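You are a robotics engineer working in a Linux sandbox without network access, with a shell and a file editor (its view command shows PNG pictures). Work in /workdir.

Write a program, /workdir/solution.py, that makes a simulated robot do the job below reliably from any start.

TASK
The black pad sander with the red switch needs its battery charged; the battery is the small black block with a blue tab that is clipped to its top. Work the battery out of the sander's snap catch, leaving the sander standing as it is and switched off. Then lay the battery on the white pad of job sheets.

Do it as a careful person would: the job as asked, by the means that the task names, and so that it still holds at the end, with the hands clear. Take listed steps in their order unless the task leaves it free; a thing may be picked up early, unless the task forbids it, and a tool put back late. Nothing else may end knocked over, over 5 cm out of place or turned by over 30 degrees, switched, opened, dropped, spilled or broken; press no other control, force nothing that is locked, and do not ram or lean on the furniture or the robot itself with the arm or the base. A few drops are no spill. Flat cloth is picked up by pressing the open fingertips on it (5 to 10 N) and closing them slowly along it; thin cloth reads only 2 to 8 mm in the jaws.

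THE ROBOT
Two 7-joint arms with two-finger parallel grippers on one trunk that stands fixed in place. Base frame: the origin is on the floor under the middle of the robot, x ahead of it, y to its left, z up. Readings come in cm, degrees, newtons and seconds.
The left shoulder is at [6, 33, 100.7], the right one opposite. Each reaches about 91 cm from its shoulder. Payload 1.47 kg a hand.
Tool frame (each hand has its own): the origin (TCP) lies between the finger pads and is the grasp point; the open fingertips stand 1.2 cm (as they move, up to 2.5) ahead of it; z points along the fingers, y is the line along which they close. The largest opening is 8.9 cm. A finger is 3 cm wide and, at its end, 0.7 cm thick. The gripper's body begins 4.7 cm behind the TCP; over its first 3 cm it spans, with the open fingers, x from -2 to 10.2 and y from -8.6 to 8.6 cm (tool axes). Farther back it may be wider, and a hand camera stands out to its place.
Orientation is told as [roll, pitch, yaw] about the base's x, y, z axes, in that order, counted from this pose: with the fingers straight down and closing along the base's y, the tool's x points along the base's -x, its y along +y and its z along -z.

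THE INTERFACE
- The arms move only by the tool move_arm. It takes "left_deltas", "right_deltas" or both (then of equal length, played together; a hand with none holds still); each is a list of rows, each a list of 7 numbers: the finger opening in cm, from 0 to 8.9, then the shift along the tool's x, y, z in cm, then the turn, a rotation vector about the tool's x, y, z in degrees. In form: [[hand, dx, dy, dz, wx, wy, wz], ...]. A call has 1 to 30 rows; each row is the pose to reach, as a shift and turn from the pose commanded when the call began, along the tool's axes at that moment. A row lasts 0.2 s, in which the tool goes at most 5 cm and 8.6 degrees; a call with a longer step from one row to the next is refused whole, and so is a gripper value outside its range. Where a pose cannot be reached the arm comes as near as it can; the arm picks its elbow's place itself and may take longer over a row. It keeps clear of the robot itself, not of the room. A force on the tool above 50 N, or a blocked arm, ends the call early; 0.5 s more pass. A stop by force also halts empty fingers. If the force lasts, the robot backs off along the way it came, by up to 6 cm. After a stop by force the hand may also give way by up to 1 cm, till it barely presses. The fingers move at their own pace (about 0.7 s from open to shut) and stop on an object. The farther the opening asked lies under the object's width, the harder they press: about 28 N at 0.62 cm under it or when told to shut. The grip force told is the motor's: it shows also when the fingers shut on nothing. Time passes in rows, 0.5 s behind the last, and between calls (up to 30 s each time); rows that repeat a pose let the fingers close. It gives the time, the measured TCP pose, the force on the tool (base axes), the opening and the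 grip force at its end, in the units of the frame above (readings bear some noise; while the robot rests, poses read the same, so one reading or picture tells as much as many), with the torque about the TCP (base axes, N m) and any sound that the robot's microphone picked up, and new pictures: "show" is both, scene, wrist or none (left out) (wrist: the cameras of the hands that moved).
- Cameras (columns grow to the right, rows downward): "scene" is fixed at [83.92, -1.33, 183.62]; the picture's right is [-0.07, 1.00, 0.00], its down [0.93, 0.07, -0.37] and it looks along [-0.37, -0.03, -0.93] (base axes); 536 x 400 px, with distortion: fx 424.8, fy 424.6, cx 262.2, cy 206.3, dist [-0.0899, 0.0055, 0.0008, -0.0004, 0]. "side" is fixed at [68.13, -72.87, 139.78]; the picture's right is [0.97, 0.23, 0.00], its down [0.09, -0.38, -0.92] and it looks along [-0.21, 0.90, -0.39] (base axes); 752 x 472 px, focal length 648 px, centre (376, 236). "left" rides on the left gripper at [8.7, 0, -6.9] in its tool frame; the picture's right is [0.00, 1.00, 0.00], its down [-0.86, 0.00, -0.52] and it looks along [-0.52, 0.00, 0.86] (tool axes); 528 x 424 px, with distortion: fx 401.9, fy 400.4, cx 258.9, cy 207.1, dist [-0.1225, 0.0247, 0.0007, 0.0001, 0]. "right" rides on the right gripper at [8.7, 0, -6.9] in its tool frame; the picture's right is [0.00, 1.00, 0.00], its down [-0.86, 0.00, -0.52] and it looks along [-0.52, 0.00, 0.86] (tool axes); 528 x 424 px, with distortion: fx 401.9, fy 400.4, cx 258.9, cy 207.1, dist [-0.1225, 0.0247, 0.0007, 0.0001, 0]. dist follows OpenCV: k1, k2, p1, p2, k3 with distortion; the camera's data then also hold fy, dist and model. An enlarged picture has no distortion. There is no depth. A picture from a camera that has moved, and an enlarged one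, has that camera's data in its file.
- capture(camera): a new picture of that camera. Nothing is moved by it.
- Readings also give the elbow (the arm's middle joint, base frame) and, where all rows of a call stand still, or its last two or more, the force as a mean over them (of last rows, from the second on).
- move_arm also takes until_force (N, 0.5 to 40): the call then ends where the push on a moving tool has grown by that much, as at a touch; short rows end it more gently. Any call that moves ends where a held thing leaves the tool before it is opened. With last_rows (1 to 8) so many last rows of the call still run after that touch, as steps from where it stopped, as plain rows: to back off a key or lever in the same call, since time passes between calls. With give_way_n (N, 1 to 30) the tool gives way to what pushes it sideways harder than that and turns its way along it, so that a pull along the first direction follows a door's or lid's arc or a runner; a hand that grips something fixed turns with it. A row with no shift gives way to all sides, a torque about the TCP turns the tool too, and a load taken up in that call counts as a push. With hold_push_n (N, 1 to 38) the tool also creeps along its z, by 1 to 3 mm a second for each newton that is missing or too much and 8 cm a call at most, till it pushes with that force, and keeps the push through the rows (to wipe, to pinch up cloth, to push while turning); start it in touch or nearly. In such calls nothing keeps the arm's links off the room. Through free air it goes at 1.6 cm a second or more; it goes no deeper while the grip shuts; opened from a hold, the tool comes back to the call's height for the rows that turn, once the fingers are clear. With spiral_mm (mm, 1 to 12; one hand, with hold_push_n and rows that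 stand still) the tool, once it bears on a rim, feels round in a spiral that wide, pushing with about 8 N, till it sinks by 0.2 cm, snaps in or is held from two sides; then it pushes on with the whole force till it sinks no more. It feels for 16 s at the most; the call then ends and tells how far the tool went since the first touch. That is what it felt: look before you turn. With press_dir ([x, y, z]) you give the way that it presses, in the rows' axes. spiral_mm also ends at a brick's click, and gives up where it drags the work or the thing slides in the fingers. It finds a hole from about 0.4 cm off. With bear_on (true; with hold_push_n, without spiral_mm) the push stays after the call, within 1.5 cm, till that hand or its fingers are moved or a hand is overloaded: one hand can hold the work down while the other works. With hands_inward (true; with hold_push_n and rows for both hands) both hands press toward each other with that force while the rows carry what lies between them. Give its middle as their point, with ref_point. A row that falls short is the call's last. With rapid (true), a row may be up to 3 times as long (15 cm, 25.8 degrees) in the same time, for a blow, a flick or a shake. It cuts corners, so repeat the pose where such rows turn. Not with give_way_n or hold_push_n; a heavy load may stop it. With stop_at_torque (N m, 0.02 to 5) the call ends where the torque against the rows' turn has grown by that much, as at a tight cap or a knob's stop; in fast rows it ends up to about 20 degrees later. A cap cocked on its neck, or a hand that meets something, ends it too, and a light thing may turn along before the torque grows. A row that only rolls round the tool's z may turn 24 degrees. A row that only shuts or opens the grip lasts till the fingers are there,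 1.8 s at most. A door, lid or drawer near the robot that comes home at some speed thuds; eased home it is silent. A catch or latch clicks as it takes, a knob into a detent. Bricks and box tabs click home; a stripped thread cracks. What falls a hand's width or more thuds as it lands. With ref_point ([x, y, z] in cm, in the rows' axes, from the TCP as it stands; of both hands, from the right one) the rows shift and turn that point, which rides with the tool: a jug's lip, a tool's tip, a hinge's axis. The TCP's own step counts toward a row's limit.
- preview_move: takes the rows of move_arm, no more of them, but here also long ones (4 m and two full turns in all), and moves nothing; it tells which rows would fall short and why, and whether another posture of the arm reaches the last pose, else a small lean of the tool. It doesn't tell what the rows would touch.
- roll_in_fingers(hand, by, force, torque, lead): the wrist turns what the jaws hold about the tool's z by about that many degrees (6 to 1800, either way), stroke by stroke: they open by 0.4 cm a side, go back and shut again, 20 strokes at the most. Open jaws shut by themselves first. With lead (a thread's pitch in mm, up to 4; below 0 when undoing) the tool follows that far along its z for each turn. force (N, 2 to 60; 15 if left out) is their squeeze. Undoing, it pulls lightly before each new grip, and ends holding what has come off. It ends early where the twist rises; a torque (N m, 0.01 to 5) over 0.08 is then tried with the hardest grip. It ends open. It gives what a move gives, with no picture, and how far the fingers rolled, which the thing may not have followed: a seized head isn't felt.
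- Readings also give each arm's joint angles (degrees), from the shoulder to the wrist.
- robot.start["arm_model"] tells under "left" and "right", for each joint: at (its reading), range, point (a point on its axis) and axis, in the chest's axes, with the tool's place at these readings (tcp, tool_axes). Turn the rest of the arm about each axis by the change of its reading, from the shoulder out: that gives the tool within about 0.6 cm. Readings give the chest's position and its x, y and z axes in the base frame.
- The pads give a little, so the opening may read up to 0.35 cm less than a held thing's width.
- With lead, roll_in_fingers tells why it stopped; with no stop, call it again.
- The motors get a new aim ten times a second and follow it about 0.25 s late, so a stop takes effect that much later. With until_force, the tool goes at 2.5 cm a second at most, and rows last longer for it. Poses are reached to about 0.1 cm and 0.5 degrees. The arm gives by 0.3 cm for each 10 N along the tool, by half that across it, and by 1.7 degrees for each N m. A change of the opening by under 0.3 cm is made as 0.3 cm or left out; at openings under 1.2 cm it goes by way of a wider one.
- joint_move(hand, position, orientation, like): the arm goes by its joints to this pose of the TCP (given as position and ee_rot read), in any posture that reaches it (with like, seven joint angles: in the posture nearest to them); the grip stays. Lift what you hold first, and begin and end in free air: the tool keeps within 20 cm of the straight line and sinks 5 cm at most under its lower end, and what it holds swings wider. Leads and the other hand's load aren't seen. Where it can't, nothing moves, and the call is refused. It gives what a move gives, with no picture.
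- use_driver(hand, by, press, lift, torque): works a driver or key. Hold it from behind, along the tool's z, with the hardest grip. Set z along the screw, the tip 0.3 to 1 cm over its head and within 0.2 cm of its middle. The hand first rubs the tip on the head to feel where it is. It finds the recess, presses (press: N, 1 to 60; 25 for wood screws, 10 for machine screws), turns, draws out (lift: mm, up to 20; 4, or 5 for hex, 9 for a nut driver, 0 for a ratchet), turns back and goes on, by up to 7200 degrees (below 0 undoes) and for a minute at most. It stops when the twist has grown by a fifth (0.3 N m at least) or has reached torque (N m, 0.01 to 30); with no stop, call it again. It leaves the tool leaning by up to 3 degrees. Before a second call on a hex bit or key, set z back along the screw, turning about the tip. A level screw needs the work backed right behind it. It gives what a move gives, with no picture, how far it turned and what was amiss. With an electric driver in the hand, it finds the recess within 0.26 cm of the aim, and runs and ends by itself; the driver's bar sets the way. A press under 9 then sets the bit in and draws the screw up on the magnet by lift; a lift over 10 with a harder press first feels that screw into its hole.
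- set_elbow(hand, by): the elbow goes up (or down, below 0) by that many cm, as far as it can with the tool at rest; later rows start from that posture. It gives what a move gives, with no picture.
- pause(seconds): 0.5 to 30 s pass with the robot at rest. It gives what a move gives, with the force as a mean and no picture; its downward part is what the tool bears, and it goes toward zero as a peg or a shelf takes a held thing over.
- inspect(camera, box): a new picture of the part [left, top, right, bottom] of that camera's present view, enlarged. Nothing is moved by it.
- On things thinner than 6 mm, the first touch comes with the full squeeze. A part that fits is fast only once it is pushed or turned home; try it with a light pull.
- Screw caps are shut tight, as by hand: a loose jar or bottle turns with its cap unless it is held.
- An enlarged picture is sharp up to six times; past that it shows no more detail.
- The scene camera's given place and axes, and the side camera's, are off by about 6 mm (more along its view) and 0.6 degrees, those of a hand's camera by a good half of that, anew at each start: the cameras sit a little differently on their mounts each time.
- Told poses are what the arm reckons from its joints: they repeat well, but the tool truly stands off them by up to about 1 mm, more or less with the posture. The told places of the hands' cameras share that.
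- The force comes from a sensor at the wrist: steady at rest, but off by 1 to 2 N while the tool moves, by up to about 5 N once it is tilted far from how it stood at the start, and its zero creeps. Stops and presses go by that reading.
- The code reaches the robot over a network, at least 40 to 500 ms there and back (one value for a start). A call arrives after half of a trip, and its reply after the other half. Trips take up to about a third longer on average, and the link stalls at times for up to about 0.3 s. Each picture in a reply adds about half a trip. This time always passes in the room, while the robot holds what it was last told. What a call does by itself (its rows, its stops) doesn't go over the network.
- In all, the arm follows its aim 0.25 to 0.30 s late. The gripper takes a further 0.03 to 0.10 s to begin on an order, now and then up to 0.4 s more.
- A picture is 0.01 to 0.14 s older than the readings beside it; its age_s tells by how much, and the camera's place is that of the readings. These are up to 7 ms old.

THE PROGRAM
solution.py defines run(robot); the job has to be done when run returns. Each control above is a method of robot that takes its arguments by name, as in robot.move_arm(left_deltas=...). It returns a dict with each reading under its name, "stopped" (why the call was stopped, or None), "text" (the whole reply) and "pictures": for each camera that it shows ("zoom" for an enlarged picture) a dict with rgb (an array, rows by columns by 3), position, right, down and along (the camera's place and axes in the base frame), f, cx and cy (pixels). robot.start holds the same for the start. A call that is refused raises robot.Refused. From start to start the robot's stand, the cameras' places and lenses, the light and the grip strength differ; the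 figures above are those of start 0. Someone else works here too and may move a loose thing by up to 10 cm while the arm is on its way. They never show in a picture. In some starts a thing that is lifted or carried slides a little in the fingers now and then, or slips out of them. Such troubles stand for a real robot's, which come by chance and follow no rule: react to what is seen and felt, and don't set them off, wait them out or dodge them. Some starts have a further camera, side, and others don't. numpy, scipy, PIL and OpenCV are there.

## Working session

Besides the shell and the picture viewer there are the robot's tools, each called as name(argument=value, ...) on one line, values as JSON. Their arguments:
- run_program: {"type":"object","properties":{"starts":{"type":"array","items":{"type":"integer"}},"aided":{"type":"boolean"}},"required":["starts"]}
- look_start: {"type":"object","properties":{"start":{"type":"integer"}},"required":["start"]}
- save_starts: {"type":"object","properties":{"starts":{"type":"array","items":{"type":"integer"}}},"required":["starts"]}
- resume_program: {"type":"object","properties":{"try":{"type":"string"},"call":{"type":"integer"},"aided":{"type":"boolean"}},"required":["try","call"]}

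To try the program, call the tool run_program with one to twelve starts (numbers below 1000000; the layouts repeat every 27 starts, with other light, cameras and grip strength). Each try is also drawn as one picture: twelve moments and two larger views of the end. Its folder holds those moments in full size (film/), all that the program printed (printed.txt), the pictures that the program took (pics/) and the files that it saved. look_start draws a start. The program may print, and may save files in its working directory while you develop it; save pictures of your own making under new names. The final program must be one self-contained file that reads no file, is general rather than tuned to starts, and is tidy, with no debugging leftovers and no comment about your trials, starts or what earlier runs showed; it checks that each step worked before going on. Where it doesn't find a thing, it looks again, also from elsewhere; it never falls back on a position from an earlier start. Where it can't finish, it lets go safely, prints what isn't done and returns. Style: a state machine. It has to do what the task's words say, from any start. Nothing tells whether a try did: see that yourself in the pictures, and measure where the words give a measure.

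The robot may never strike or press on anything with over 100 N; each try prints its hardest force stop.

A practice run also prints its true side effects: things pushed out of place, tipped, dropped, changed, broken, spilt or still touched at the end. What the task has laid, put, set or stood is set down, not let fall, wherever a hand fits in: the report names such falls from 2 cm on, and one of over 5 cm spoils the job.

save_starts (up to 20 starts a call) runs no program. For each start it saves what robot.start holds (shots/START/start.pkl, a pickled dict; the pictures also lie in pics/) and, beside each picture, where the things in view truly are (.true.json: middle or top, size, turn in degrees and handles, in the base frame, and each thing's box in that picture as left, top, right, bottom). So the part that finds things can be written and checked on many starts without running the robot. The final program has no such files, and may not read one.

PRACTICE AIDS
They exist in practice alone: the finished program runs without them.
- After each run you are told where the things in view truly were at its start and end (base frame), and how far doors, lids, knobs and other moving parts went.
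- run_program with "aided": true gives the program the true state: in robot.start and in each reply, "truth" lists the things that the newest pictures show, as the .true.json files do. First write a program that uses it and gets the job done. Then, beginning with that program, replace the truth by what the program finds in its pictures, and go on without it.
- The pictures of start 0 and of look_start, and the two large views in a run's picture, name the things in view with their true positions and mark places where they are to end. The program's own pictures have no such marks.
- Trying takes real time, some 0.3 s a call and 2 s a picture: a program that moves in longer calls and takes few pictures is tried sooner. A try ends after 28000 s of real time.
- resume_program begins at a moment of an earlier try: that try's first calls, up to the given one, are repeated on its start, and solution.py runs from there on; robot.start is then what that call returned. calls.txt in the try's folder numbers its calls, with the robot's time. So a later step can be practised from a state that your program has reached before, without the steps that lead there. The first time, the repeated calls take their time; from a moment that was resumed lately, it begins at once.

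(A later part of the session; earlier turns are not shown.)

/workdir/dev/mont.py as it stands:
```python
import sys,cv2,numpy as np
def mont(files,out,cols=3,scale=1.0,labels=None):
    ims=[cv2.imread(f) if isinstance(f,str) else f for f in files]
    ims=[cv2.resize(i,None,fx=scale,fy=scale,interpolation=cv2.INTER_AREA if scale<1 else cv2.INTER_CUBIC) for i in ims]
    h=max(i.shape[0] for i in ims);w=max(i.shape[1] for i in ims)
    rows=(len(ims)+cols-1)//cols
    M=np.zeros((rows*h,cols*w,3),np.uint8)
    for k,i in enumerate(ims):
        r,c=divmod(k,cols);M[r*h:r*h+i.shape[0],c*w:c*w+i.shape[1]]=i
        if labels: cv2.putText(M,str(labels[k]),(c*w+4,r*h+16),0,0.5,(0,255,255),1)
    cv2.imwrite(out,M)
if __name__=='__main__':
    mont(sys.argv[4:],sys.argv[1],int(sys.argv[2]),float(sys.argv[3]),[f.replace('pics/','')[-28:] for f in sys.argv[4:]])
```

```bash
cd /workdir; cat dev/src/3_vision.py
```

```text
# ---------------------------------------------------------------- vision

def fill_outline(canvas, eye, projection, points, value):
    """Paint a convex body as a pinhole camera at the eye sees it."""
    local = (points - eye) @ projection.T
    pixels = np.clip(local[:, :2] / np.maximum(local[:, 2:], 0.5), -3e3, 3e3)
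    outline = cv2.convexHull(np.round(pixels * 16).astype(np.int32))
    cv2.fillConvexPoly(canvas, outline, value, shift=4)


def redness(rgb):
    return (rgb[..., 0] - rgb[..., 1:].max(-1)) / (rgb[..., 0] + 0.15)


class View:
    """A picture without distortion or colour cast, and how deep one can see in it."""

    def __init__(self, picture, robot_parts):
        self.eye = np.array(picture["position"], float)
        self.focal = picture["f"]
        lens = np.array([[self.focal, 0, picture["cx"]],
                         [0, picture.get("fy", self.focal), picture["cy"]], [0, 0, 1]])
        self.projection = lens @ np.array([picture[key] for key in ("right", "down", "along")])
        rgb = np.asarray(picture["rgb"], np.float32)
        grey = rgb.mean(2)
        light = np.median(rgb[grey >= np.percentile(grey, 60)], axis=0)
        self.rgb = cv2.undistort(rgb / np.maximum(light, 1), lens,
                                 np.array(picture.get("dist", np.zeros(5)), float))
        self.free_depth = np.full(grey.shape, 1e3, np.float32)
        self.free_depth = self.behind(robot_parts).free_depth

    def behind(self, parts):
        """The same view, with what these convex parts hide left out."""
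        view = copy.copy(self)
        view.free_depth = self.free_depth.copy()
        for part in parts:
            depth = ((part - self.eye) @ self.projection[2]).min()
            if depth > 0.5:
                cover = np.full_like(self.free_depth, 1e3)
                fill_outline(cover, self.eye, self.projection, part, float(depth))
                np.minimum(view.free_depth, cover, out=view.free_depth)
        return view

    def point(self, pixel, depth):
        return self.eye + depth * np.linalg.solve(self.projection, [*pixel, 1.0])


class Patch:
    """A view redrawn on the level square round a point, with the evidence for each colour."""

    def __init__(self, view, point, span, scale):
        size = round(span * scale)
        self.eye, self.scale = view.eye, scale
        x, y, z = point - view.eye
        self.projection = np.array([[-z * scale, 0, x * scale - size / 2],
                                    [0, -z * scale, y * scale - size / 2], [0, 0, -1]])
        steps = (np.arange(size) - size / 2) / scale
        self.points = point + np.dstack([*np.meshgrid(steps, steps), np.zeros((size, size))])
        local = (self.points - view.eye) @ view.projection.T
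        depth = local[..., 2]
        pixels = (local[..., :2] / np.maximum(depth, 0.5)[..., None]).astype(np.float32)
        blur = 0.4 * view.focal / scale / np.linalg.norm(point - view.eye)
        source = cv2.GaussianBlur(view.rgb, (0, 0), float(np.clip(blur, 0.5, 5)))
        self.rgb = cv2.remap(source, pixels, None, cv2.INTER_LINEAR,
                             borderMode=cv2.BORDER_REPLICATE)
        free_depth = cv2.remap(view.free_depth, pixels, None, cv2.INTER_NEAREST)
        self.valid = (depth > 2) & (free_depth > depth + 10) & (z < -1)
        self.shares = self.colour_shares()
        weights = np.array([0, 1, 1, 4, 1], np.float32)[:, None, None]
        self.evidence = (2 * self.shares - 1) * weights * self.valid
        self.index = np.arange(size * size).reshape(size, size)

    def filtered(self, layer, operation, width):
        size = 2 * round(width / 2 * self.scale) + 1
        disc = cv2.getStructuringElement(cv2.MORPH_ELLIPSE, (size, size))
        return cv2.morphologyEx(layer, operation, disc)

    def levels(self, layer):
        """The brightness of the bench, and that of the lightest thing on it."""
        known = layer[self.valid] if self.valid.any() else np.ones(1)
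        bench = max(np.median(known[known >= 0.5 * np.percentile(known, 90)]), 0.05)
        return bench, max(np.percentile(known, 96), 1.1 * bench)

    def colour_shares(self):
        """From 0 to 1, how much each pixel has of each colour; lettering and holes are dropped."""
        grey = self.filtered(self.rgb[..., :2].mean(2), cv2.MORPH_OPEN, 0.8)
        bench, _ = self.levels(grey)
        reds = redness(self.rgb / bench)
        red = ramp(reds, 0.12, 0.28)
        switch = ramp(reds, 0.2, 0.4) * ramp(self.rgb[..., 0] / bench, 0.35, 0.65)
        dark = 1 - ramp(self.filtered(grey, cv2.MORPH_CLOSE, 0.8) / bench, 0.4, 0.65)
        blue = self.filtered(self.rgb[..., 2], cv2.MORPH_CLOSE, 0.8)
        bench, paper = self.levels(blue)
        white = ramp((blue - bench) / (paper - bench), 0.2, 0.55)
        return np.stack([np.zeros_like(red), dark * (1 - red), red, switch, white])

    def draw(self, model, place):
        labels = np.zeros(self.valid.shape, np.uint8)
        for (colour, _), part in zip(model.parts, model.placed(place)):
            fill_outline(labels, self.eye, self.projection, part, colour)
        return labels

    def pick(self, layers, labels):
        return layers.take(labels.astype(np.intp) * labels.size + self.index)

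    def score(self, model, place):
        return self.pick(self.evidence, self.draw(model, place)).sum()

    def judge(self, model, place):
        """How well the outline is filled and its rim clear, and how much of the rim is seen."""
        labels = self.draw(model, place)
        inside = (labels > 0) & self.valid
        gap = cv2.distanceTransform((labels == 0).astype(np.uint8), cv2.DIST_L2, 3) / self.scale
        rim = (gap > 0.3) & (gap < 1.5)
        if not inside.any() or not self.valid[rim].any():
            return 0.0, 0.0
        colour = np.bincount(labels[inside]).argmax()
        filled = self.pick(self.shares, labels)[inside].mean()
        clear = 1 - self.shares[colour][rim & self.valid].mean()
        return filled * clear, self.valid[rim].mean()


class Sighting(NamedTuple):
    model: Model
    place: Place
    weight: np.ndarray  # the inverse covariance of the place
    match: float
    seen: float

    def convinces(self, expected):
        """A glimpse confirms a thing where it is expected; elsewhere it takes a good view."""
        if expected and np.linalg.norm(self.place.at - expected.at) < 2:
            return self.match > 0.65 and self.seen > 0.3
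        return self.match > self.model.least_match and self.seen > 0.55

    def agrees(self, other, sigmas):
        gap = self.place.at - other.place.at
        spread = np.linalg.inv(self.weight) + np.linalg.inv(other.weight)
        return (self.model is other.model and gap @ np.linalg.solve(spread, gap) < sigmas ** 2
                and abs(wrap(self.place.yaw - other.place.yaw, self.model.period)) < 15)


def sight_weight(sight):
    """A place is less sure the farther it is from the eye, and most so along the line of sight."""
    distance = np.linalg.norm(sight)
    along = np.outer(sight, sight) / distance ** 2
    across_error, along_error = np.hypot((0.2, 0.4), (0.006 * distance, 0.03 * distance))
    return (np.eye(3) - along) / across_error ** 2 + along / along_error ** 2


def climb(patch, model, place, directions, steps):
    """Pattern search for the best place: shifts along the directions, and turns."""
    moves = [(direction, 0.0) for direction in directions] + [(np.zeros(3), 8.0)]
    best = patch.score(model, place)
    for step in steps:
        for _ in range(12):
            before = best
            for (shift, angle), amount in itertools.product(moves, (step, -step)):
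                trial = Place(place.at + amount * shift, place.yaw + amount * angle)
                score = patch.score(model, trial)
                if score > best:
                    best, place = score, trial
            if best == before:
                break
    return place


def fit(view, model, guesses, free_height):
    """Fit a model to a view, beginning with the best of some guesses close together."""
    coarse, fine = (3, (1.0, 0.5)), (8, (0.5, 0.25, 0.12, 0.06))
    for scale, steps in (coarse, fine) if len(guesses) > 1 else (fine,):
        middle = guesses[0].to_base(model.middle)
        patch = Patch(view, middle, 20 + model.size[0], scale)
        directions = list(np.eye(3)[:2])
        if free_height:
            directions.append((middle - view.eye) / 12)
        first = max(guesses, key=lambda guess: patch.score(model, guess))
        guesses = [climb(patch, model, first, directions, steps)]
    match, seen = patch.judge(model, guesses[0])
    return Sighting(model, guesses[0], seen * sight_weight(middle - view.eye), match, seen)


def switch_guesses(view):
    """For each red spot on a dark ground, the places of a sander that has it as its switch."""
    red = (redness(view.rgb) > 0.3) & (view.rgb[..., 0] > 0.3)
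    dark = view.rgb[..., 1] < 0.4
    _, _, stats, centres = cv2.connectedComponentsWithStats(red.astype(np.uint8))
    rows, columns = np.indices(red.shape)
    spots = []
    for area, centre in zip(stats[1:, cv2.CC_STAT_AREA], centres[1:]):
        depth = view.focal * SWITCH_WIDTH / np.sqrt(area)
        if 8 < depth < 200:
            radius = np.hypot(columns - centre[0], rows - centre[1]) / np.sqrt(area)
            ring = (radius > 0.9) & (radius < 1.6)
            spots.append((dark[ring].mean() * red[radius < 0.5].mean(), centre, depth))
    for _, centre, depth in sorted(spots, key=lambda spot: -spot[0])[:3]:
        yield [Place(view.point(centre, depth * factor) - turn("z", yaw) @ SWITCH_MIDDLE, yaw)
               for factor in (1.0, 0.8, 0.9, 1.1, 1.25) for yaw in range(0, 360, 15)]


def blob_guesses(view, model, near):
    """For each spot of the model's colour that stands out all round, its places there."""
    patch = Patch(view, near + model.middle, 100, 2)
    sign = 1 if model.parts[0][0] == WHITE else -1
    shade = sign * np.log(np.maximum(cv2.GaussianBlur(patch.rgb[..., 2], (0, 0), 2), 0.15))
    shade[~patch.valid] = np.nan
    radius = (np.linalg.norm(model.size) / 2 + 2) * patch.scale
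    ring = np.array([np.roll(shade, np.round(radius * turn("z", angle)[0, :2]).astype(int), (0, 1))
                     for angle in range(0, 360, 20)])
    ground = np.sort(np.nan_to_num(ring, nan=-9), axis=0)[-4]
    contrast = np.where(patch.valid & (np.isnan(ring).mean(0) < 0.5), shade - ground, 0)
    contrast = cv2.GaussianBlur(np.maximum(contrast, 0), (0, 0), 3)
    peaks = (contrast >= cv2.dilate(contrast, np.ones((15, 15)))) & (contrast > 0.03)
    for point in patch.points[peaks][np.argsort(-contrast[peaks])[:4]]:
        yield [Place(point - model.middle, yaw) for yaw in range(0, 180, 15)]


def fuse(sightings):
    """One sighting from the best group of those that agree with each other."""
    groups = [[b for b in sightings if a.agrees(b, sigmas=5)] for a in sightings]
    group = max(groups, key=lambda members: sum(s.match * s.seen for s in members))
    first = group[0]
    weight = sum(s.weight for s in group)
    at = np.linalg.solve(weight, sum(s.weight @ s.place.at for s in group))
    turns = [wrap(s.place.yaw - first.place.yaw, first.model.period) for s in group]
    yaw = first.place.yaw + np.average(turns, weights=[np.trace(s.weight) for s in group])
    return first._replace(place=Place(at, wrap(yaw)), weight=weight)


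def locate(views, models, last, guess=None, free_height=False):
    """The sighting of a thing, looked for at its last place and at the guesses; else None."""
    sightings = []
    for view in views:
        groups = ([[last]] if last else []) + (list(guess(view)) if guess else [])
        for model in models:
            fits = (fit(view, model, group, free_height) for group in groups)
            good = [sighting for sighting in fits if sighting.convinces(last)]
            sightings += sorted(good, key=lambda s: s.match + 0.2 * s.seen)[-1:]
    return fuse(sightings) if sightings else None
```

```bash
cd /workdir; cat dev/src/4_arm.py dev/src/5_plan.py
```

```text
# ---------------------------------------------------------------- the robot

OPEN = 8.9


def hand_parts(opening):
    """The gripper, its camera and its fingers, as boxes in the tool's frame."""
    half = opening / 2
    tip = np.sqrt(5.5 ** 2 - (half - 0.9) ** 2) - 3.0
    parts = [box((-2.4, 2.4), (-5.2, 5.2), (-8.0, -4.6)),
             box((-3.8, 3.8), (-5.2, 5.2), (-16.0, -8.0)),
             box((-4.0, 4.0), (-4.0, 4.0), (-28.0, -16.0)),
             box((-5.8, -3.5), (-1.7, 1.7), (-12.2, -7.8)),
             box((3.5, 7.5), (-0.6, 0.6), (-13.0, -9.0)),
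             box((7.0, 10.6), (-1.4, 1.4), (-10.4, -6.2))]
    finger = [box((-1.6, 1.6), (half, half + 1.5), (tip - 4.0, tip)),
              box((-1.6, 1.6), (half, half + 2.6), (-6.0, tip - 4.0)),
              box((-1.0, 1.0), (5.0, 6.8 + 0.4 * half), (-9.0, tip - 5.6))]
    return parts + finger + [part * (1, -1, 1) for part in finger]


class Kinematics:
    """Forward and inverse kinematics of one arm, from the robot's own arm model."""
    EASY_POSTURE = (30, 20, 0, 90, 0, 70)
    LIMIT_MARGIN = 10
    LEAST_ELBOW_BEND = 35

    def __init__(self, start, side):
        model = start["arm_model"][side]
        self.zero, self.points = np.array(model["at"]), np.array(model["point"])
        self.joint_axes = np.array([unit(axis) for axis in model["axis"]])
        self.low, self.high = (np.array(model["range"]) + (self.LIMIT_MARGIN, -self.LIMIT_MARGIN)).T
        self.low[3] = self.LEAST_ELBOW_BEND
        tool = Rotation.from_matrix(np.array(model["tool_axes"]).T).as_matrix()
        self.tool = Pose(np.array(model["tcp"]), tool)
        self.chest = Pose(np.array(start["chest position"]), np.array(start["chest axes"]).T)
        self.shoulder = self.chest.to_base(self.points[0])

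    def forward(self, angles):
        """The tool's pose, and a point and the axis of each joint."""
        link, points, axes = self.chest, [], []
        spins = Rotation.from_rotvec(self.joint_axes * (angles - self.zero)[:, None], degrees=True)
        for point, axis, spin in zip(self.points, self.joint_axes, spins.as_matrix()):
            points.append(link.to_base(point))
            axes.append(link.axes @ axis)
            link = Pose(link.to_base(point - spin @ point), link.axes @ spin)
        tool = Pose(link.to_base(self.tool.at), link.axes @ self.tool.axes)
        return tool, np.array(points), np.array(axes)

    def inverse(self, goal, angles):
        """Angles near the given ones that reach the goal well within the limits, or None."""
        for _ in range(50):
            tool, points, axes = self.forward(angles)
            error = np.append(goal.at - tool.at, 20 * tool.axes @ np.radians(tool.turn_to(goal)))
            if np.linalg.norm(error) < 0.1:
                return angles
            jacobian = np.vstack([np.cross(axes, tool.at - points).T, 20 * axes.T])
            for _ in range(2):
                step = jacobian.T @ np.linalg.solve(jacobian @ jacobian.T + 2 * np.eye(6), error)
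                jacobian[:, np.where(step > 0, angles >= self.high, angles <= self.low)] = 0
            step = np.degrees(step)
            angles = np.clip(angles + step / max(1, np.abs(step).max() / 15), self.low, self.high)
        return None

    def follows(self, path, angles):
        for pose in path:
            angles = self.inverse(pose, angles)
            if angles is None:
                return False
        return True

    def posture(self, path):
        """Easy angles for the path's first pose from which the rest can be followed, or None."""
        found = [self.inverse(path[0], np.array([*self.EASY_POSTURE, wrist], float))
                 for wrist in (-120, 0, 120)]
        found = sorted((angles for angles in found if angles is not None),
                       key=lambda angles: np.abs(angles - (*self.EASY_POSTURE, 0))[:6].sum()
                       + 3 * max(0, abs(angles[6]) - 120))
        return next((angles for angles in found if self.follows(path[1:], angles)), None)

    def links(self, angles):
        """Convex parts that enclose the upper arm and the forearm."""
        _, points, _ = self.forward(angles)
        ball = np.vstack([7.5 * np.eye(3), -7.5 * np.eye(3), box(*[(-4.5, 4.5)] * 3)])
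        return [np.vstack([points[a] + ball, points[b] + ball]) for a, b in ((1, 3), (3, 5))]


class Hand:
    """One arm with its gripper and camera."""

    def __init__(self, body, side):
        self.body, self.side = body, side
        self.arm = Kinematics(body.readings, side)
        self.opening = min(self.width, OPEN)
        self.home = self.pose

    def read(self, name):
        return np.array(self.body.readings[f"{self.side}_{name}"], float)

    @property
    def pose(self):
        spin = Rotation.from_euler("xyz", self.read("ee_rot"), degrees=True)
        return Pose(self.read("position"), spin.as_matrix() @ DOWN_POSE)

    @property
    def width(self):
        return float(self.read("gripper_width"))

    @property
    def angles(self):
        return self.read("joint angles")

    @property
    def holds(self):
        return self.opening == 0 and self.width > 2.5

    def parts(self):
        pose = self.pose
        return [pose.to_base(part) for part in hand_parts(self.width)]

    def is_at(self, goal):
        return self.pose.steps_to(goal, step=0.7, angle_step=3.0) == 1

    def move(self, *path, **options):
        return self.body.move({self: path}, **options)

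    def set_fingers(self, opening):
        self.opening = opening
        self.body.play({self: [self.pose] * 6})

    def rise(self, height):
        gap = height - self.pose.at[2]
        return gap < 1 or self.move(self.pose.shifted(gap * UP))

    def travel(self, goal, *onward):
        """Go to a pose high over the bench, in a posture that suits the poses to follow."""
        angles = self.arm.posture([goal, *onward])
        if angles is None or not self.rise(goal.at[2]):
            return False
        spin = Rotation.from_matrix(goal.axes @ DOWN_POSE).as_euler("xyz", degrees=True)
        try:
            self.body.call("joint_move", hand=self.side, position=goal.at.tolist(),
                           orientation=spin.tolist(), like=angles.tolist())
        except self.body.robot.Refused:
            return self.move(goal)
        return self.is_at(goal)


class Body:
    """The robot's controls and its newest readings."""
    ROWS_PER_CALL = 30

    def __init__(self, robot):
        self.robot = robot
        self.readings = dict(robot.start)
        self.cameras = list(robot.start["pictures"])
        self.hands = [Hand(self, "left"), Hand(self, "right")]

    @property
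    def stopped(self):
        return bool(self.readings["stopped"])

    def call(self, control, **arguments):
        self.readings.update(getattr(self.robot, control)(**arguments))

    def look(self, cameras=None):
        parts = [part for hand in self.hands for part in hand.parts() + hand.arm.links(hand.angles)]
        return [View(self.robot.capture(camera=camera)["pictures"][camera], parts)
                for camera in cameras or self.cameras]

    def play(self, poses, **options):
        """One call in which each hand goes through its poses, one a row."""
        for hand, own in poses.items():
            here = hand.pose
            rows = [[hand.opening, *(pose.at - here.at) @ here.axes, *here.turn_to(pose)]
                    for pose in own]
            options[f"{hand.side}_deltas"] = np.array(rows).tolist()
        self.call("move_arm", **options)

    def move(self, paths, step=3.0, **options):
        """Move hands in step with each other through their waypoints; True if they arrive."""
        poses = {hand: [hand.pose] for hand in paths}
        for goals in zip(*paths.values()):
            legs = list(zip(poses.values(), goals))
            count = max(own[-1].steps_to(goal, step) for own, goal in legs)
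            for own, goal in legs:
                own += own[-1].line_to(goal, count)
        for first in range(1, max(map(len, poses.values())), self.ROWS_PER_CALL):
            rows = {hand: own[first:first + self.ROWS_PER_CALL] for hand, own in poses.items()}
            self.play(rows, **options)
            if self.stopped or not all(hand.is_at(own[-1]) for hand, own in rows.items()):
                return False
        return True


# ---------------------------------------------------------------- planning

HOLD_PITCH = 10     # the holding hand comes from above, leaning away from the battery
PULL_PITCH = -55    # the pulling hand comes from behind, with its camera on top
HOLD_STAND_OFF = 7
PULL_STAND_OFF = 9
GRIP_HEIGHT = 2.6   # of the TCP over the battery's underside, which the fingertips just clear
HOVER = 3.0
HEADROOM = 23       # over the bench, from where a hand may swing freely
CLEARANCE = 1.0


def hold_pose(sander, roll):
    return Pose(sander.to_base(HEAD_MIDDLE), tool_axes(sander.yaw, HOLD_PITCH, roll)).back(0.6)


def hold_path(sander, roll):
    """Viewpoint, stand-off and grip of the hand that steadies the sander."""
    grip = hold_pose(sander, roll)
    return [hold_pose(sander, np.copysign(35, roll)).back(16), grip.back(HOLD_STAND_OFF), grip]


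def battery_path(battery, heading, pitch):
    """Viewpoint, stand-off and grip for a battery, at a heading counted from its own."""
    axes = tool_axes(battery.yaw + heading, pitch)
    grip = Pose(battery.at + GRIP_HEIGHT * UP, axes).back(0.2)
    return [grip.back(12).shifted(4 * UP), grip.back(PULL_STAND_OFF), grip]


def seat(sander):
    return Place(sander.to_base(BATTERY_SEAT), sander.yaw)


def pull_path(sander):
    return battery_path(seat(sander), 0, PULL_PITCH)


def plan_grips(hands, sander):
    """Which hand holds, which pulls, and how far the holding one leans toward its shoulder."""
    by_rank = sorted(hands, key=lambda hand: -sander.to_local(hand.arm.shoulder)[0])
    for holder, puller in (by_rank, by_rank[::-1]):
        if puller.arm.posture(pull_path(sander)) is None:
            continue
        side = -np.sign(sander.to_local(holder.arm.shoulder)[1])
        for roll in side * np.arange(6, 39, 4):
            if holder.arm.posture(hold_path(sander, roll)) is not None:
                return holder, puller, roll
    return None


def is_clear(path, points, obstacles):
    """Whether points that ride with the tool keep off the obstacles along the waypoints."""
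    poses = [pose for a, b in zip(path, path[1:]) for pose in a.line_to(b, a.steps_to(b, 1.5))]
    return all(obstacles.query(pose.to_base(points), distance_upper_bound=CLEARANCE)[0].min()
               >= CLEARANCE for pose in reversed(poses))


def plan_pick(hands, battery, sander):
    """A hand and its path to a loose battery, clear of the sander; else None."""
    obstacles = cKDTree(sander.to_base(cloud(BARE_SANDER.shapes)))
    points = cloud(hand_parts(OPEN))
    for pitch, hand in itertools.product((-25, -40, -55, -10), hands):
        reach = battery.to_local(hand.arm.shoulder)
        outward = np.degrees(np.arctan2(-reach[1], -reach[0]))
        for heading in sorted((0, 90, 180, 270), key=lambda angle: abs(wrap(angle - outward))):
            view, stand_off, grip = battery_path(battery, heading, pitch)
            above = view.shifted((sander.at[2] + HEADROOM - view.at[2]) * UP)
            path = [above, stand_off, grip]
            if (is_clear([*path, grip.shifted(HOVER * UP)], points, obstacles)
                    and hand.arm.posture(path) is not None):
                return hand, path
    return None


class Load(NamedTuple):
    """The battery in a hand: its model, and the tool's pose in the battery's frame."""
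    hand: Hand
    model: Model
    grip: Pose

    @classmethod
    def taken(cls, hand, model, place):
        pose = hand.pose
        return cls(hand, model, Pose(place.to_local(pose.at), turn("z", -place.yaw) @ pose.axes))

    @property
    def place(self):
        pose = self.hand.pose
        spin = pose.axes @ self.grip.axes.T
        return Place(pose.at - spin @ self.grip.at, np.degrees(np.arctan2(spin[1, 0], spin[0, 0])))

    def pose_for(self, place):
        return Pose(place.to_base(self.grip.at), turn("z", place.yaw) @ self.grip.axes)

    def points(self):
        """Points of the hand and the battery, in the tool's frame."""
        battery = (cloud(self.model.shapes) - self.grip.at) @ self.grip.axes
        return np.vstack([cloud(hand_parts(self.hand.width)), battery])


def margin_on_pad(model, battery, pad):
    """How far the battery's footprint stays inside the pad's edges."""
    corners = pad.to_local(model.placed(battery)[0])
    return (PAD.size[:2] / 2 - np.abs(corners[:, :2])).min()


def plan_carry(load, pad, sander, other_hand):
    """Waypoints that bring the battery just over the pad, as low as there is room; else None."""
    sander_points = sander.to_base(cloud(BARE_SANDER.shapes))
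    obstacles = cKDTree(np.vstack([sander_points, cloud(other_hand.parts(), 1.5)]))
    points, open_points = load.points(), cloud(hand_parts(OPEN))
    here, battery = load.hand.pose, load.place
    aside = turn("z", sander.yaw) @ (0, np.copysign(12, sander.to_local(pad.at)[1]), 0)
    top = sander.at[2] + SANDER_SIZE[2] + 3
    options = itertools.product((0, 15, -15, 30, -30, 45, -45, 70, -70, 90, -90), (0, 2.5, -2.5))
    for swing, offset in sorted(options, key=lambda option: abs(option[0]) + 8 * abs(option[1])):
        spot = Place(pad.to_base((offset, 0, PAD.size[2])), battery.yaw + swing)
        down = load.pose_for(spot)
        hover = down.shifted(HOVER * UP)
        if (margin_on_pad(load.model, spot, pad) < 0.8
                or not is_clear([hover, down, *way_out(down)], open_points, obstacles)):
            continue
        high = [load.pose_for(place.at_height(top)) for place in (battery, spot)]
        for route in ([hover], [here.shifted(aside), hover], [*high, hover]):
            if (is_clear([here, *route, down], points, obstacles)
                    and load.hand.arm.follows([*route, down], load.hand.angles)):
                return route
    return None


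def way_out(grip):
    """How open fingers leave a battery that lies on something."""
    return [grip.back(4).shifted(2 * UP), grip.back(10).shifted(5 * UP)]
```

```bash
cd /workdir; cat dev/src/6_job.py; cat dev/harness.py; cat dev/vload.py; cat dev/r1.py
```

```text
# ---------------------------------------------------------------- the job

PULL_HEIGHT = 4.0
PULL_FORCE = 35
TOUCH_FORCE = 6
LANDING_FORCE = 4
MOST_VISITS = 8


class State(enum.Enum):
    FIND = "find the sander and the pad"
    APPROACH = "bring the hands near the sander"
    ALIGN = "line the hands up with the sander"
    HOLD = "take hold of the sander"
    GRIP = "grip the battery"
    PULL = "pull the battery out of the catch"
    CARRY = "carry the battery to the pad"
    AIM = "see the pad under the battery"
    LAY = "set the battery down"
    CHECK = "find where the battery lies"
    PICK = "pick the battery up again"
    DONE = "finish"


class Stuck(Exception):
    """The present step can't be done."""


class Job:
    """The state machine: each state's method does its step, checks it and names the next."""

    def __init__(self, robot):
        self.body = Body(robot)
        self.sander = None      # its Place
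        self.pad = None         # its surest Sighting
        self.battery = None     # its Sighting while it lies loose
        self.load = None        # the battery while a hand has it
        self.seated = True      # the battery is on the sander
        self.holder = self.puller = self.roll = self.idle_force = None

    def run(self):
        state, visits = State.FIND, collections.Counter()
        try:
            while state is not State.DONE:
                visits[state] += 1
                if visits[state] > MOST_VISITS:
                    raise Stuck("too many tries")
                print(f"{self.body.readings['time_s']:6.1f} s  {state.value}")
                state = getattr(self, state.name.lower())()
            print("Done: the battery lies on the pad.")
        except (Stuck, self.body.robot.Refused) as reason:
            print(f"NOT DONE: the battery isn't known to lie on the pad; "
                  f"could not {state.value} ({reason}).")
        self.clear_hands()

    # ------------------------------------------------------------ seeing

    @property
    def bench(self):
        return self.sander.at[2]

    @property
    def pad_place(self):
        return self.pad.place.at_height(self.bench)

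    def see_sander(self, views):
        """Find the sander with its battery, and with it the height of the bench."""
        sighting = locate(views, [SANDER], self.sander, switch_guesses, free_height=True)
        if sighting:
            self.sander = sighting.place
        return bool(sighting)

    def see_pad(self, views):
        hidden = (SANDER if self.seated else BARE_SANDER).placed(self.sander)
        if self.load or self.battery:
            hidden.append(self.with_shadow(self.load or self.battery))
        sighting = locate([view.behind(hidden) for view in views], [PAD],
                          self.pad and self.pad_place,
                          lambda view: blob_guesses(view, PAD, self.sander.at))
        if sighting and not (self.pad and sighting.agrees(self.pad, sigmas=3.5)
                             and np.trace(sighting.weight) < np.trace(self.pad.weight)):
            self.pad = sighting
        return bool(sighting)

    def with_shadow(self, battery):
        """The battery's body and the shade that it casts round its foot."""
        shade = block(battery.model.size * (1, 1, 0) + (3, 3, 1))
        return np.vstack([*battery.model.placed(battery.place),
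                          battery.place.at_height(self.bench).to_base(shade)])

    def see_battery(self, views):
        """Find the battery lying loose, or else back on the sander."""
        sander = locate(views, [BARE_SANDER, SANDER], self.sander, switch_guesses, True)
        if sander:
            self.sander = sander.place.at_height(self.bench)
        near = self.sander.at + PAD.size[2] / 2 * UP
        views = [view.behind(SANDER.placed(self.sander)) for view in views]
        self.battery = locate(views, LOOSE_BATTERIES, None,
                              lambda view: blob_guesses(view, LOOSE_BATTERIES[0], near))
        self.seated = bool(not self.battery and sander and sander.model is SANDER)
        return bool(self.battery or self.seated)

    def search(self, *seers):
        """Look with all cameras, and as long as something is missed, again from elsewhere."""
        for swing in (None, 0, 30, -30):
            for hand in self.body.hands if swing is not None else ():
                if hand.holds:
                    hand.rise(self.bench + SANDER_SIZE[2])
                else:
                    hand.travel(Pose(hand.home.at + (8, 0, 4), tool_axes(180 + swing, 15)))
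            views = self.body.look()
            if all(see(views) for see in seers):
                return
        raise Stuck("nothing like it is seen from any viewpoint")

    def glance_at_sander(self):
        """The sander's place as the pulling hand sees it, if it is about where it was."""
        sighting = locate(self.body.look([self.puller.side]), [SANDER], self.sander)
        return sighting and sighting.place.at_height(self.bench)

    # ------------------------------------------------------------ shared motions

    def back_off(self, hand, distance):
        """Open the fingers and draw them back along their own direction."""
        if hand.opening < OPEN:
            hand.set_fingers(OPEN)
        hand.move(hand.pose.back(distance), step=2)

    def release_sander(self):
        """Let go of the sander, if it is held, and go back to where the camera sees all."""
        if self.holder and self.holder.opening == 0:
            self.back_off(self.holder, HOLD_STAND_OFF)
            self.holder.move(hold_path(self.sander, self.roll)[0])

    def set_down(self, lowest):
        """Lower the battery till something takes its weight; False if nothing does."""
        hand = self.load.hand
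        goal = self.load.pose_for(self.load.place.at_height(lowest))
        hanging = hand.read("force")[2]
        for _ in range(3):
            hand.move(goal, step=0.3, until_force=LANDING_FORCE)
            if not hand.holds or not self.body.stopped:
                return False
            if hand.read("force")[2] - hanging > 1.0:
                break
        return True

    def release_battery(self):
        """Open the hand that had the battery and take it out of the way."""
        hand, self.load = self.load.hand, None
        hand.set_fingers(OPEN)
        hand.move(*way_out(hand.pose), step=2)

    def lose_battery(self):
        print("The battery has left the fingers.")
        self.release_battery()
        self.release_sander()
        return State.CHECK

    def clear_hands(self):
        """Put down and let go of whatever is held, and lift both hands."""
        with contextlib.suppress(self.body.robot.Refused):
            if self.load:
                self.set_down(self.bench - 2)
                self.release_battery()
            self.release_sander()
            for hand in self.body.hands:
                hand.rise(hand.home.at[2])

    # ------------------------------------------------------------ states

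    def find(self):
        self.search(self.see_sander, self.see_pad)
        return State.APPROACH

    def approach(self):
        grips = plan_grips(self.body.hands, self.sander)
        if grips is None:
            return State.FIND
        self.holder, self.puller, self.roll = grips
        for hand, path in ((self.holder, hold_path(self.sander, self.roll)),
                           (self.puller, pull_path(self.sander))):
            hand.opening = OPEN
            if not hand.travel(*path):
                return State.FIND
        self.search(self.see_sander, self.see_pad)
        at_viewpoint = self.puller.is_at(path[0])
        return State.ALIGN if at_viewpoint else State.APPROACH

    def align(self):
        aim = self.sander
        grips = plan_grips(self.body.hands, aim)
        if grips is None or grips[0] is not self.holder:
            return State.APPROACH
        self.roll = grips[2]
        if not self.body.move({self.holder: [hold_path(aim, self.roll)[1]],
                               self.puller: [pull_path(aim)[1]]}):
            return State.APPROACH
        if not self.see_sander(self.body.look([self.holder.side, self.puller.side])):
            return State.FIND
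        return State.ALIGN if self.sander.differs(aim, 1.2, 5) else State.HOLD

    def hold(self):
        grip = hold_pose(self.sander, self.roll)
        if self.holder.move(grip.back(6), grip, step=1, until_force=TOUCH_FORCE):
            place = self.glance_at_sander()
            if place and not place.differs(self.sander, 1.2, 8):
                self.holder.set_fingers(0)
                if abs(self.holder.width - HEAD_WIDTH) < 0.7:
                    return State.GRIP
        self.back_off(self.holder, HOLD_STAND_OFF)
        return State.ALIGN

    def grip(self):
        self.sander = self.glance_at_sander() or self.sander
        self.idle_force = self.puller.read("force")
        grip = pull_path(self.sander)[2]
        if self.puller.move(grip.back(7), grip, step=1, until_force=TOUCH_FORCE):
            self.puller.set_fingers(0)
            if abs(self.puller.width - BATTERY_SIZE[1]) < 0.5:
                self.load = Load.taken(self.puller, LOOSE_BATTERIES[0], seat(self.sander))
                return State.PULL
        self.back_off(self.puller, PULL_STAND_OFF)
        self.release_sander()
        return State.ALIGN

    def pull(self):
        seated = self.puller.pose
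        lifted = self.puller.move(seated.shifted(PULL_HEIGHT * UP), step=0.25,
                                  until_force=PULL_FORCE)
        if not self.puller.holds:
            return self.lose_battery()
        if lifted and np.linalg.norm(self.puller.read("force") - self.idle_force) < 6:
            self.seated = False
            return State.CARRY
        self.puller.move(seated, step=0.3, until_force=PULL_FORCE)
        self.release_battery()
        self.release_sander()
        return State.ALIGN

    def carry(self):
        hand = self.load.hand
        other = next(other for other in self.body.hands if other is not hand)
        route = plan_carry(self.load, self.pad_place, self.sander, other)
        if route is None:
            self.release_sander()
            other.rise(other.home.at[2])
            self.search(self.see_pad)
            return State.CARRY
        arrived = hand.move(*route, step=2.5)
        if not hand.holds:
            return self.lose_battery()
        self.release_sander()
        return State.AIM if arrived else State.CARRY

    def aim(self):
        aimed_at = self.pad_place
        self.search(self.see_pad)
        if not self.load.hand.holds:
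            return self.lose_battery()
        return State.CARRY if self.pad_place.differs(aimed_at, 1.0, 180) else State.LAY

    def lay(self):
        load = self.load
        top = self.bench + PAD.size[2]
        hover = load.pose_for(load.place.at_height(top + HOVER))
        if not load.hand.is_at(hover):
            load.hand.move(hover, step=2)
        landed = load.hand.holds and self.set_down(top - 2)
        if not load.hand.holds:
            return self.lose_battery()
        if not landed:
            load.hand.move(hover)
            return State.AIM
        self.release_battery()
        return State.CHECK

    def check(self):
        self.search(self.see_battery, self.see_pad)
        if self.seated:
            return State.APPROACH
        margin = margin_on_pad(self.battery.model, self.battery.place, self.pad_place)
        return State.DONE if margin > 0 else State.PICK

    def pick(self):
        battery = self.resting_place()
        plan = plan_pick(self.body.hands, battery, self.sander)
        if plan is None:
            raise Stuck("no hand can get at it")
        hand, (above, stand_off, grip) = plan
        if not (hand.travel(above, stand_off, grip) and hand.move(stand_off)):
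            return State.CHECK
        if not self.see_battery(self.body.look()) or not self.battery:
            return State.CHECK
        if np.linalg.norm(self.resting_place().at - battery.at) > 1.0:
            return State.PICK
        if hand.move(grip, step=1, until_force=TOUCH_FORCE):
            hand.set_fingers(0)
            if hand.holds:
                self.load, self.battery = Load.taken(hand, self.battery.model, battery), None
                hand.move(hand.pose.shifted(HOVER * UP), step=1)
                return State.CARRY if hand.holds else self.lose_battery()
        self.back_off(hand, PULL_STAND_OFF)
        return State.CHECK

    def resting_place(self):
        """The loose battery's place, at the height of what it lies on."""
        place = self.battery.place
        on_pad = (np.abs(self.pad_place.to_local(place.at)[:2]) < PAD.size[:2] / 2 + 2).all()
        return place.at_height(self.bench + on_pad * PAD.size[2])


def run(robot):
    Job(robot).run()


# ======== dev harness
import pickle, time, builtins, traceback
np.set_printoptions(precision=2,suppress=True,linewidth=200)
class Spy:
    def __init__(s,robot):
        s._r=robot; s.start=robot.start; s.Refused=robot.Refused; s.T={}; s.log=[]; s.f=open('trace.txt','w'); s.note(robot.start); s.job=None
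    def note(s,o):
        for t in o.get('truth',[]): s.T[t['name']]=t
    def __getattr__(s,name):
        def f(**kw):
            try: o=getattr(s._r,name)(**kw)
            except s.Refused as e:
                print('REFUSED',name,e); raise
            s.note(o)
            ex=[l for l in o['text'].split('\n') if not l.startswith(('left_','right_','time_s','chest','left joints','right joints','taken'))]
            if name=='capture':
                s.log.append(dict(cam=kw['camera'],pic=o['pictures'][kw['camera']],truth=dict(s.T),read={k:v for k,v in s.job.body.readings.items() if k.startswith(('left_','right_','time'))}))
            else:
                hs=[h for h in('left','right') if h+'_deltas' in kw or kw.get('hand')==h]
                builtins.print('     ',name,o.get('time_s'),*[f"{h} {o[h+'_position']} {o[h+'_ee_rot']} F{o[h+'_force']} w{o[h+'_gripper_width']} J{np.round(o[h+'_joint angles'])}" for h in hs],[e[:110] for e in ex],file=s.f,flush=True)
            return o
        return f
def tp(t): return Place(np.array([*t['centre'][:2],t['foot_top_z'][0]]),t['yaw'])
HOOKS={}
def run(robot):
    global print
    spy=Spy(robot); job=spy.job=Job(spy); seq=[]
    def pr(*a):
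        builtins.print(*a,file=spy.f,flush=True)
        if not str(a[0]).strip()[0].isdigit(): seq.append(' '.join(map(str,a)))
    print=pr
    for st in State:
        if st is State.DONE: continue
        def mk(st,m):
            def g():
                seq.append(st.name)
                h=HOOKS.pop(st.name,None)
                if h: h(job,spy)
                t0=time.process_time(); r=m(); T=spy.T; o=f'   cpu {time.process_time()-t0:.1f}'
                if 'pad sander' in T and job.sander: P=tp(T['pad sander']); o+=f'  S{P.to_local(job.sander.at)} {wrap(job.sander.yaw-P.yaw):.1f}'
                if 'pad of job sheets' in T and job.pad: P=tp(T['pad of job sheets']); o+=f'  P{P.to_local(job.pad_place.at)} {wrap(job.pad.place.yaw-P.yaw,180):.1f}'
                if 'sander battery' in T and job.battery: P=T['sander battery']; o+=f"  B{job.battery.place.at[:2]-P['centre'][:2]} {wrap(job.battery.place.yaw-P['yaw'],90):.1f} {job.battery.model.size} tilt {P['tilt']}"
                builtins.print(o,file=spy.f,flush=True)
                return r
            return g
        setattr(job,st.name.lower(),mk(st,getattr(job,st.name.lower())))
    try: job.run()
    except Exception: seq.append(traceback.format_exc())
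    pickle.dump(dict(start={k:v for k,v in robot.start.items() if k!='pictures'},log=spy.log),open('views.pkl','wb'))
    builtins.print(' '.join(seq),job.body.readings['time_s'])
import sys,glob,pickle,time,json; sys.path.insert(0,'/workdir/dev')
for _f in sorted(glob.glob('/workdir/dev/src/[1-6]*.py')): exec(compile(open(_f).read(),_f,'exec'))
from mont import mont
np.set_printoptions(precision=2,suppress=True,linewidth=170)
def logs(pat='0[01][0-9]'):
    for d in sorted(glob.glob(f'/workdir/runs/{pat}_start*/log.pkl')):
        yield d.split('/')[-2],pickle.load(open(d,'rb'))
def parts_of(start,read):
    out=[]
    for h in('left','right'):
        P=Pose(np.array(read[h+'_position']),Rotation.from_euler('xyz',read[h+'_ee_rot'],degrees=True).as_matrix()@DOWN_POSE)
        out+=[P.to_base(b) for b in hand_parts(read[h+'_gripper_width'])]
        out+=Kinematics(start,h).links(np.array(read[h+'_joint angles']))
    return out
def tplace(t): return Place(np.array([*t['centre'][:2],t['foot_top_z'][0]]),t['yaw'])
def show(patch,model=None,place=None,up=2):
    im=np.clip(patch.rgb[:,:,::-1]*170,0,255); im=(255*(im/255)**.7).astype(np.uint8)
    im[~patch.valid]=im[~patch.valid]//2+np.array([60,40,0],np.uint8)
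    im=cv2.resize(im,None,fx=up,fy=up,interpolation=cv2.INTER_LINEAR)
    if model is not None:
        lab=cv2.resize(patch.draw(model,place),None,fx=up,fy=up,interpolation=cv2.INTER_NEAREST)
        e=(lab!=np.roll(lab,1,0))|(lab!=np.roll(lab,1,1)); im[e]=(0,255,0)
    return im
def shot(n):
    s=pickle.load(open(f'/workdir/shots/{n}/start.pkl','rb')); T={}
    for f in glob.glob(f'/workdir/shots/{n}/pics/*.true.json'):
        tj=json.load(open(f)); tj=tj if isinstance(tj,list) else [v for v in tj.values() if isinstance(v,list)][0]
        T.update({t['name']:t for t in tj})
    return s,T
from vload import *
L=pickle.load(open('/workdir/runs/013_start2009/views.pkl','rb'))
def pic(n):
    p=json.load(open(f'/workdir/runs/012_start2009/pics/{n}.json')); p['rgb']=cv2.imread(f'/workdir/runs/012_start2009/pics/{n}.png')[:,:,::-1]; return p
CAM_R=np.array([[0,1,0],[-.856,0,-.517],[-.517,0,.856]]).T
def pose(p):
    R=np.array([p['right'],p['down'],p['along']]).T@CAM_R.T; R=Rotation.from_matrix(R).as_matrix(); return Pose(np.array(p['position'])-R@[8.7,0,-6.9],R)
e=L['log'][12]; T=e['truth']; P=tplace(T['pad sander']); D=tplace(T['pad of job sheets'])
for names in (['030_scene','031_right','032_left','033_side'],['038_scene','039_right','040_left','041_side'],['042_scene','043_right','044_left','045_side']):
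    ps=[pic(n) for n in names]; parts=[]
    for h,p,w in(('right',ps[1],8.9),('left',ps[2],6.2)):
        Q=pose(p); K=Kinematics(L['start'],h); q=K.posture([Q]); parts+=[Q.to_base(b) for b in hand_parts(w)]+K.links(q)
    B=Place(Q.at-2.7*UP,-45); M=LOOSE_BATTERIES[0]
    hid=BARE_SANDER.placed(P)+[np.vstack([*M.placed(B),B.at_height(92).to_base(block(M.size*(1,1,0)+(3,3,1)))])]
    vs=[View(p,parts).behind(hid) for p in ps]
    for n,v in zip(names,vs):
        ss=[fit(v,PAD,g,False) for g in [[D],*blob_guesses(v,PAD,P.at)]]
        print(n,*[f"{(s.place.at-D.at)[:2]} {wrap(s.place.yaw-D.yaw,180):.0f} {s.match:.2f}/{s.seen:.2f}{'*' if s.convinces(D) else ''} |" for i,s in enumerate(ss) if i==0 or s.match>.6])
    s=locate(vs,[PAD],D,lambda v:blob_guesses(v,PAD,P.at)); print('  ->',s and s.place, Q.at)
    ims=globals().setdefault('ims',[]); 
    if names[0]<'040':
      for v in vs:
        pa=Patch(v,D.at+([25,-5,0] if v is vs[2] and names[0]>'035' else 0),34,8); ims+=[show(pa,PAD,D,1),cv2.cvtColor((pa.shares[4]*pa.valid*255).astype(np.uint8),cv2.COLOR_GRAY2BGR)]
mont(ims,'m1.png',4,1.2)
```

```bash
cd /workdir; cat dev/v4.py; echo ------; cat dev/v7.py; echo -----; cat dev/mont.py; ls runs; ls shots | wc -l; du -sh runs shots
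```

```text
from vload import *
from multiprocessing import Pool
import collections
cv2.setNumThreads(1)
def one(f):
    L=pickle.load(open(f,'rb')); R=[]
    for e in L['log']:
        T=e['truth']; tag=e['tag']
        if tag in('around','gripped','pulled'): continue
        P=tplace(T['pad sander']); D=tplace(T['pad of job sheets']); B=tplace(T['sander battery']); parts=parts_of(L['start'],e['read'])
        M=SANDER if tag in('far','near','held') else BARE_SANDER
        bat=LOOSE_BATTERIES[0].placed(B)
        V={c:View(p,parts) for c,p in e['pics'].items()}
        def rec(what,c,s,truth,per):
            R.append((tag,what,c,f.split('/')[-2],None if s is None else (*truth.to_local(s.place.at),wrap(s.place.yaw-truth.yaw,per),s.match,s.seen)))
        ss=[];ps=[];bs=[]
        for c,v in V.items():
            v1=v if M is SANDER else v.behind(bat)
            last=Place(P.at+np.random.randn(3)*.5,P.yaw+np.random.randn()*2)
            al=[fit(v1,M,g,True) for g in [*switch_guesses(v1),[last]]]
            s=best_of(al); rec('S',c,s,P,360); ss.append(s); 
            v2=v.behind(M.placed(P)+bat)
            p=find_lying([v2],[PAD],P.at,Place(D.at+[.5,-.4,0],D.yaw+2)); rec('P',c,p,D,180); ps.append(p)
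            if tag=='end':
                v3=v.behind(M.placed(P))
                b=find_lying([v3],LOOSE_BATTERIES[:1],P.at+.8*UP); rec('B',c,b,B,180); bs.append(v3)
        rec('S','ALL',fuse(ss),P,360); rec('P','ALL',fuse(ps),D,180)
        if bs:
            b=find_lying(bs,LOOSE_BATTERIES,P.at+.8*UP); rec('B','ALL',b,B,180)
            if b and b.model is not LOOSE_BATTERIES[0]: print('wrong face',f)
    return R
with Pool(2) as p: R=sum(p.map(one,sorted(glob.glob('/workdir/runs/0[01][0-9]_start*/log.pkl'))),[])
pickle.dump(R,open('/tmp/v4.pkl','wb'))
G=collections.defaultdict(list)
for t,w,c,n,r in R: G[w,t,c].append(r)
for k in sorted(G,key=lambda k:k[0]):
    a=np.array([r for r in G[k] if r is not None]).reshape(-1,6)
    print(' '.join(k).ljust(18),f'{len(a):2d}/{len(G[k])}',*( ['mean',a[:,:4].mean(0),'sd',a[:,:4].std(0),'max',np.abs(a[:,:4]).max(0),'min m/s',a[:,4:].min(0)] if len(a) else []))
------
import vload
from vload import *
from multiprocessing import Pool
cv2.setNumThreads(1)
vload.W0,vload.W1,G=map(float,sys.argv[1:4])
def one(f):
    L=pickle.load(open(f,'rb')); R={}; rng=np.random.default_rng(0)
    for e in L['log']:
        T=e['truth']; tag=e['tag']
        if tag not in('over','end','far'): continue
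        P=tplace(T['pad sander']); D=tplace(T['pad of job sheets']); B=tplace(T['sander battery']); parts=parts_of(L['start'],e['read'])
        bat=LOOSE_BATTERIES[0].placed(B)
        if tag!='far': bat=[np.vstack([bat[0],Place(np.array([*B.at[:2],92.8]),B.yaw).to_base(box((-2.5-G,2.5+G),(-3.1-G,3.1+G),[0]))])]
        for c,p in e['pics'].items():
            v=View(p,parts).behind(BARE_SANDER.placed(P)+bat)
            s=fit(v,PAD,[Place(D.at+[.3,-.3,0],D.yaw)])
            R[tag,c]=(s.match,s.seen,np.linalg.norm(s.place.at-D.at))
            if tag=='over':
                w=[]
                for k in range(6):
                    q=Place(D.at+turn('z',rng.uniform(0,360))@[rng.uniform(3.5,10),0,0],D.yaw)
                    s=fit(v,PAD,[q])
                    if np.linalg.norm(s.place.at-q.at)<2 and s.seen>.25: w.append(s.match)
                R['wrong',c]=(max(w,default=0),0,0)
    return R
with Pool(2) as p: R=p.map(one,sorted(glob.glob('/workdir/runs/0[01][0-9]_start*/log.pkl')))
for k in R[0]:
    a=np.array([r[k] for r in R]); print(k,'match',np.percentile(a[:,0],[0,10,50,90,100]),'seen',np.percentile(a[:,1],[0,10,50]),'err',np.percentile(a[:,2],[50,90,100]))
-----
import sys,cv2,numpy as np
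def mont(files,out,cols=3,scale=1.0,labels=None):
    ims=[cv2.imread(f) if isinstance(f,str) else f for f in files]
    ims=[cv2.resize(i,None,fx=scale,fy=scale,interpolation=cv2.INTER_AREA if scale<1 else cv2.INTER_CUBIC) for i in ims]
    h=max(i.shape[0] for i in ims);w=max(i.shape[1] for i in ims)
    rows=(len(ims)+cols-1)//cols
    M=np.zeros((rows*h,cols*w,3),np.uint8)
    for k,i in enumerate(ims):
        r,c=divmod(k,cols);M[r*h:r*h+i.shape[0],c*w:c*w+i.shape[1]]=i
        if labels: cv2.putText(M,str(labels[k]),(c*w+4,r*h+16),0,0.5,(0,255,255),1)
    cv2.imwrite(out,M)
if __name__=='__main__':
    mont(sys.argv[4:],sys.argv[1],int(sys.argv[2]),float(sys.argv[3]),[f.replace('pics/','')[-28:] for f in sys.argv[4:]])
003_start0
004_start0
005_start2
006_start0
007_start2
008_start0
008_start1
008_start2
009_start10
009_start11
009_start12
009_start13
009_start14
009_start3
009_start4
009_start5
009_start6
009_start7
009_start8
009_start9
010_start101
010_start1010
010_start1111
010_start1212
010_start202
010_start303
010_start404
010_start505
010_start606
010_start707
010_start808
010_start909
011_start0
011_start1
011_start2
012_start2001
012_start2002
012_start2003
012_start2004
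012_start2005
012_start2006
012_start2007
012_start2008
012_start2009
012_start2010
012_start2011
012_start2012
013_start2009
27
948M	runs
120M	shots
```

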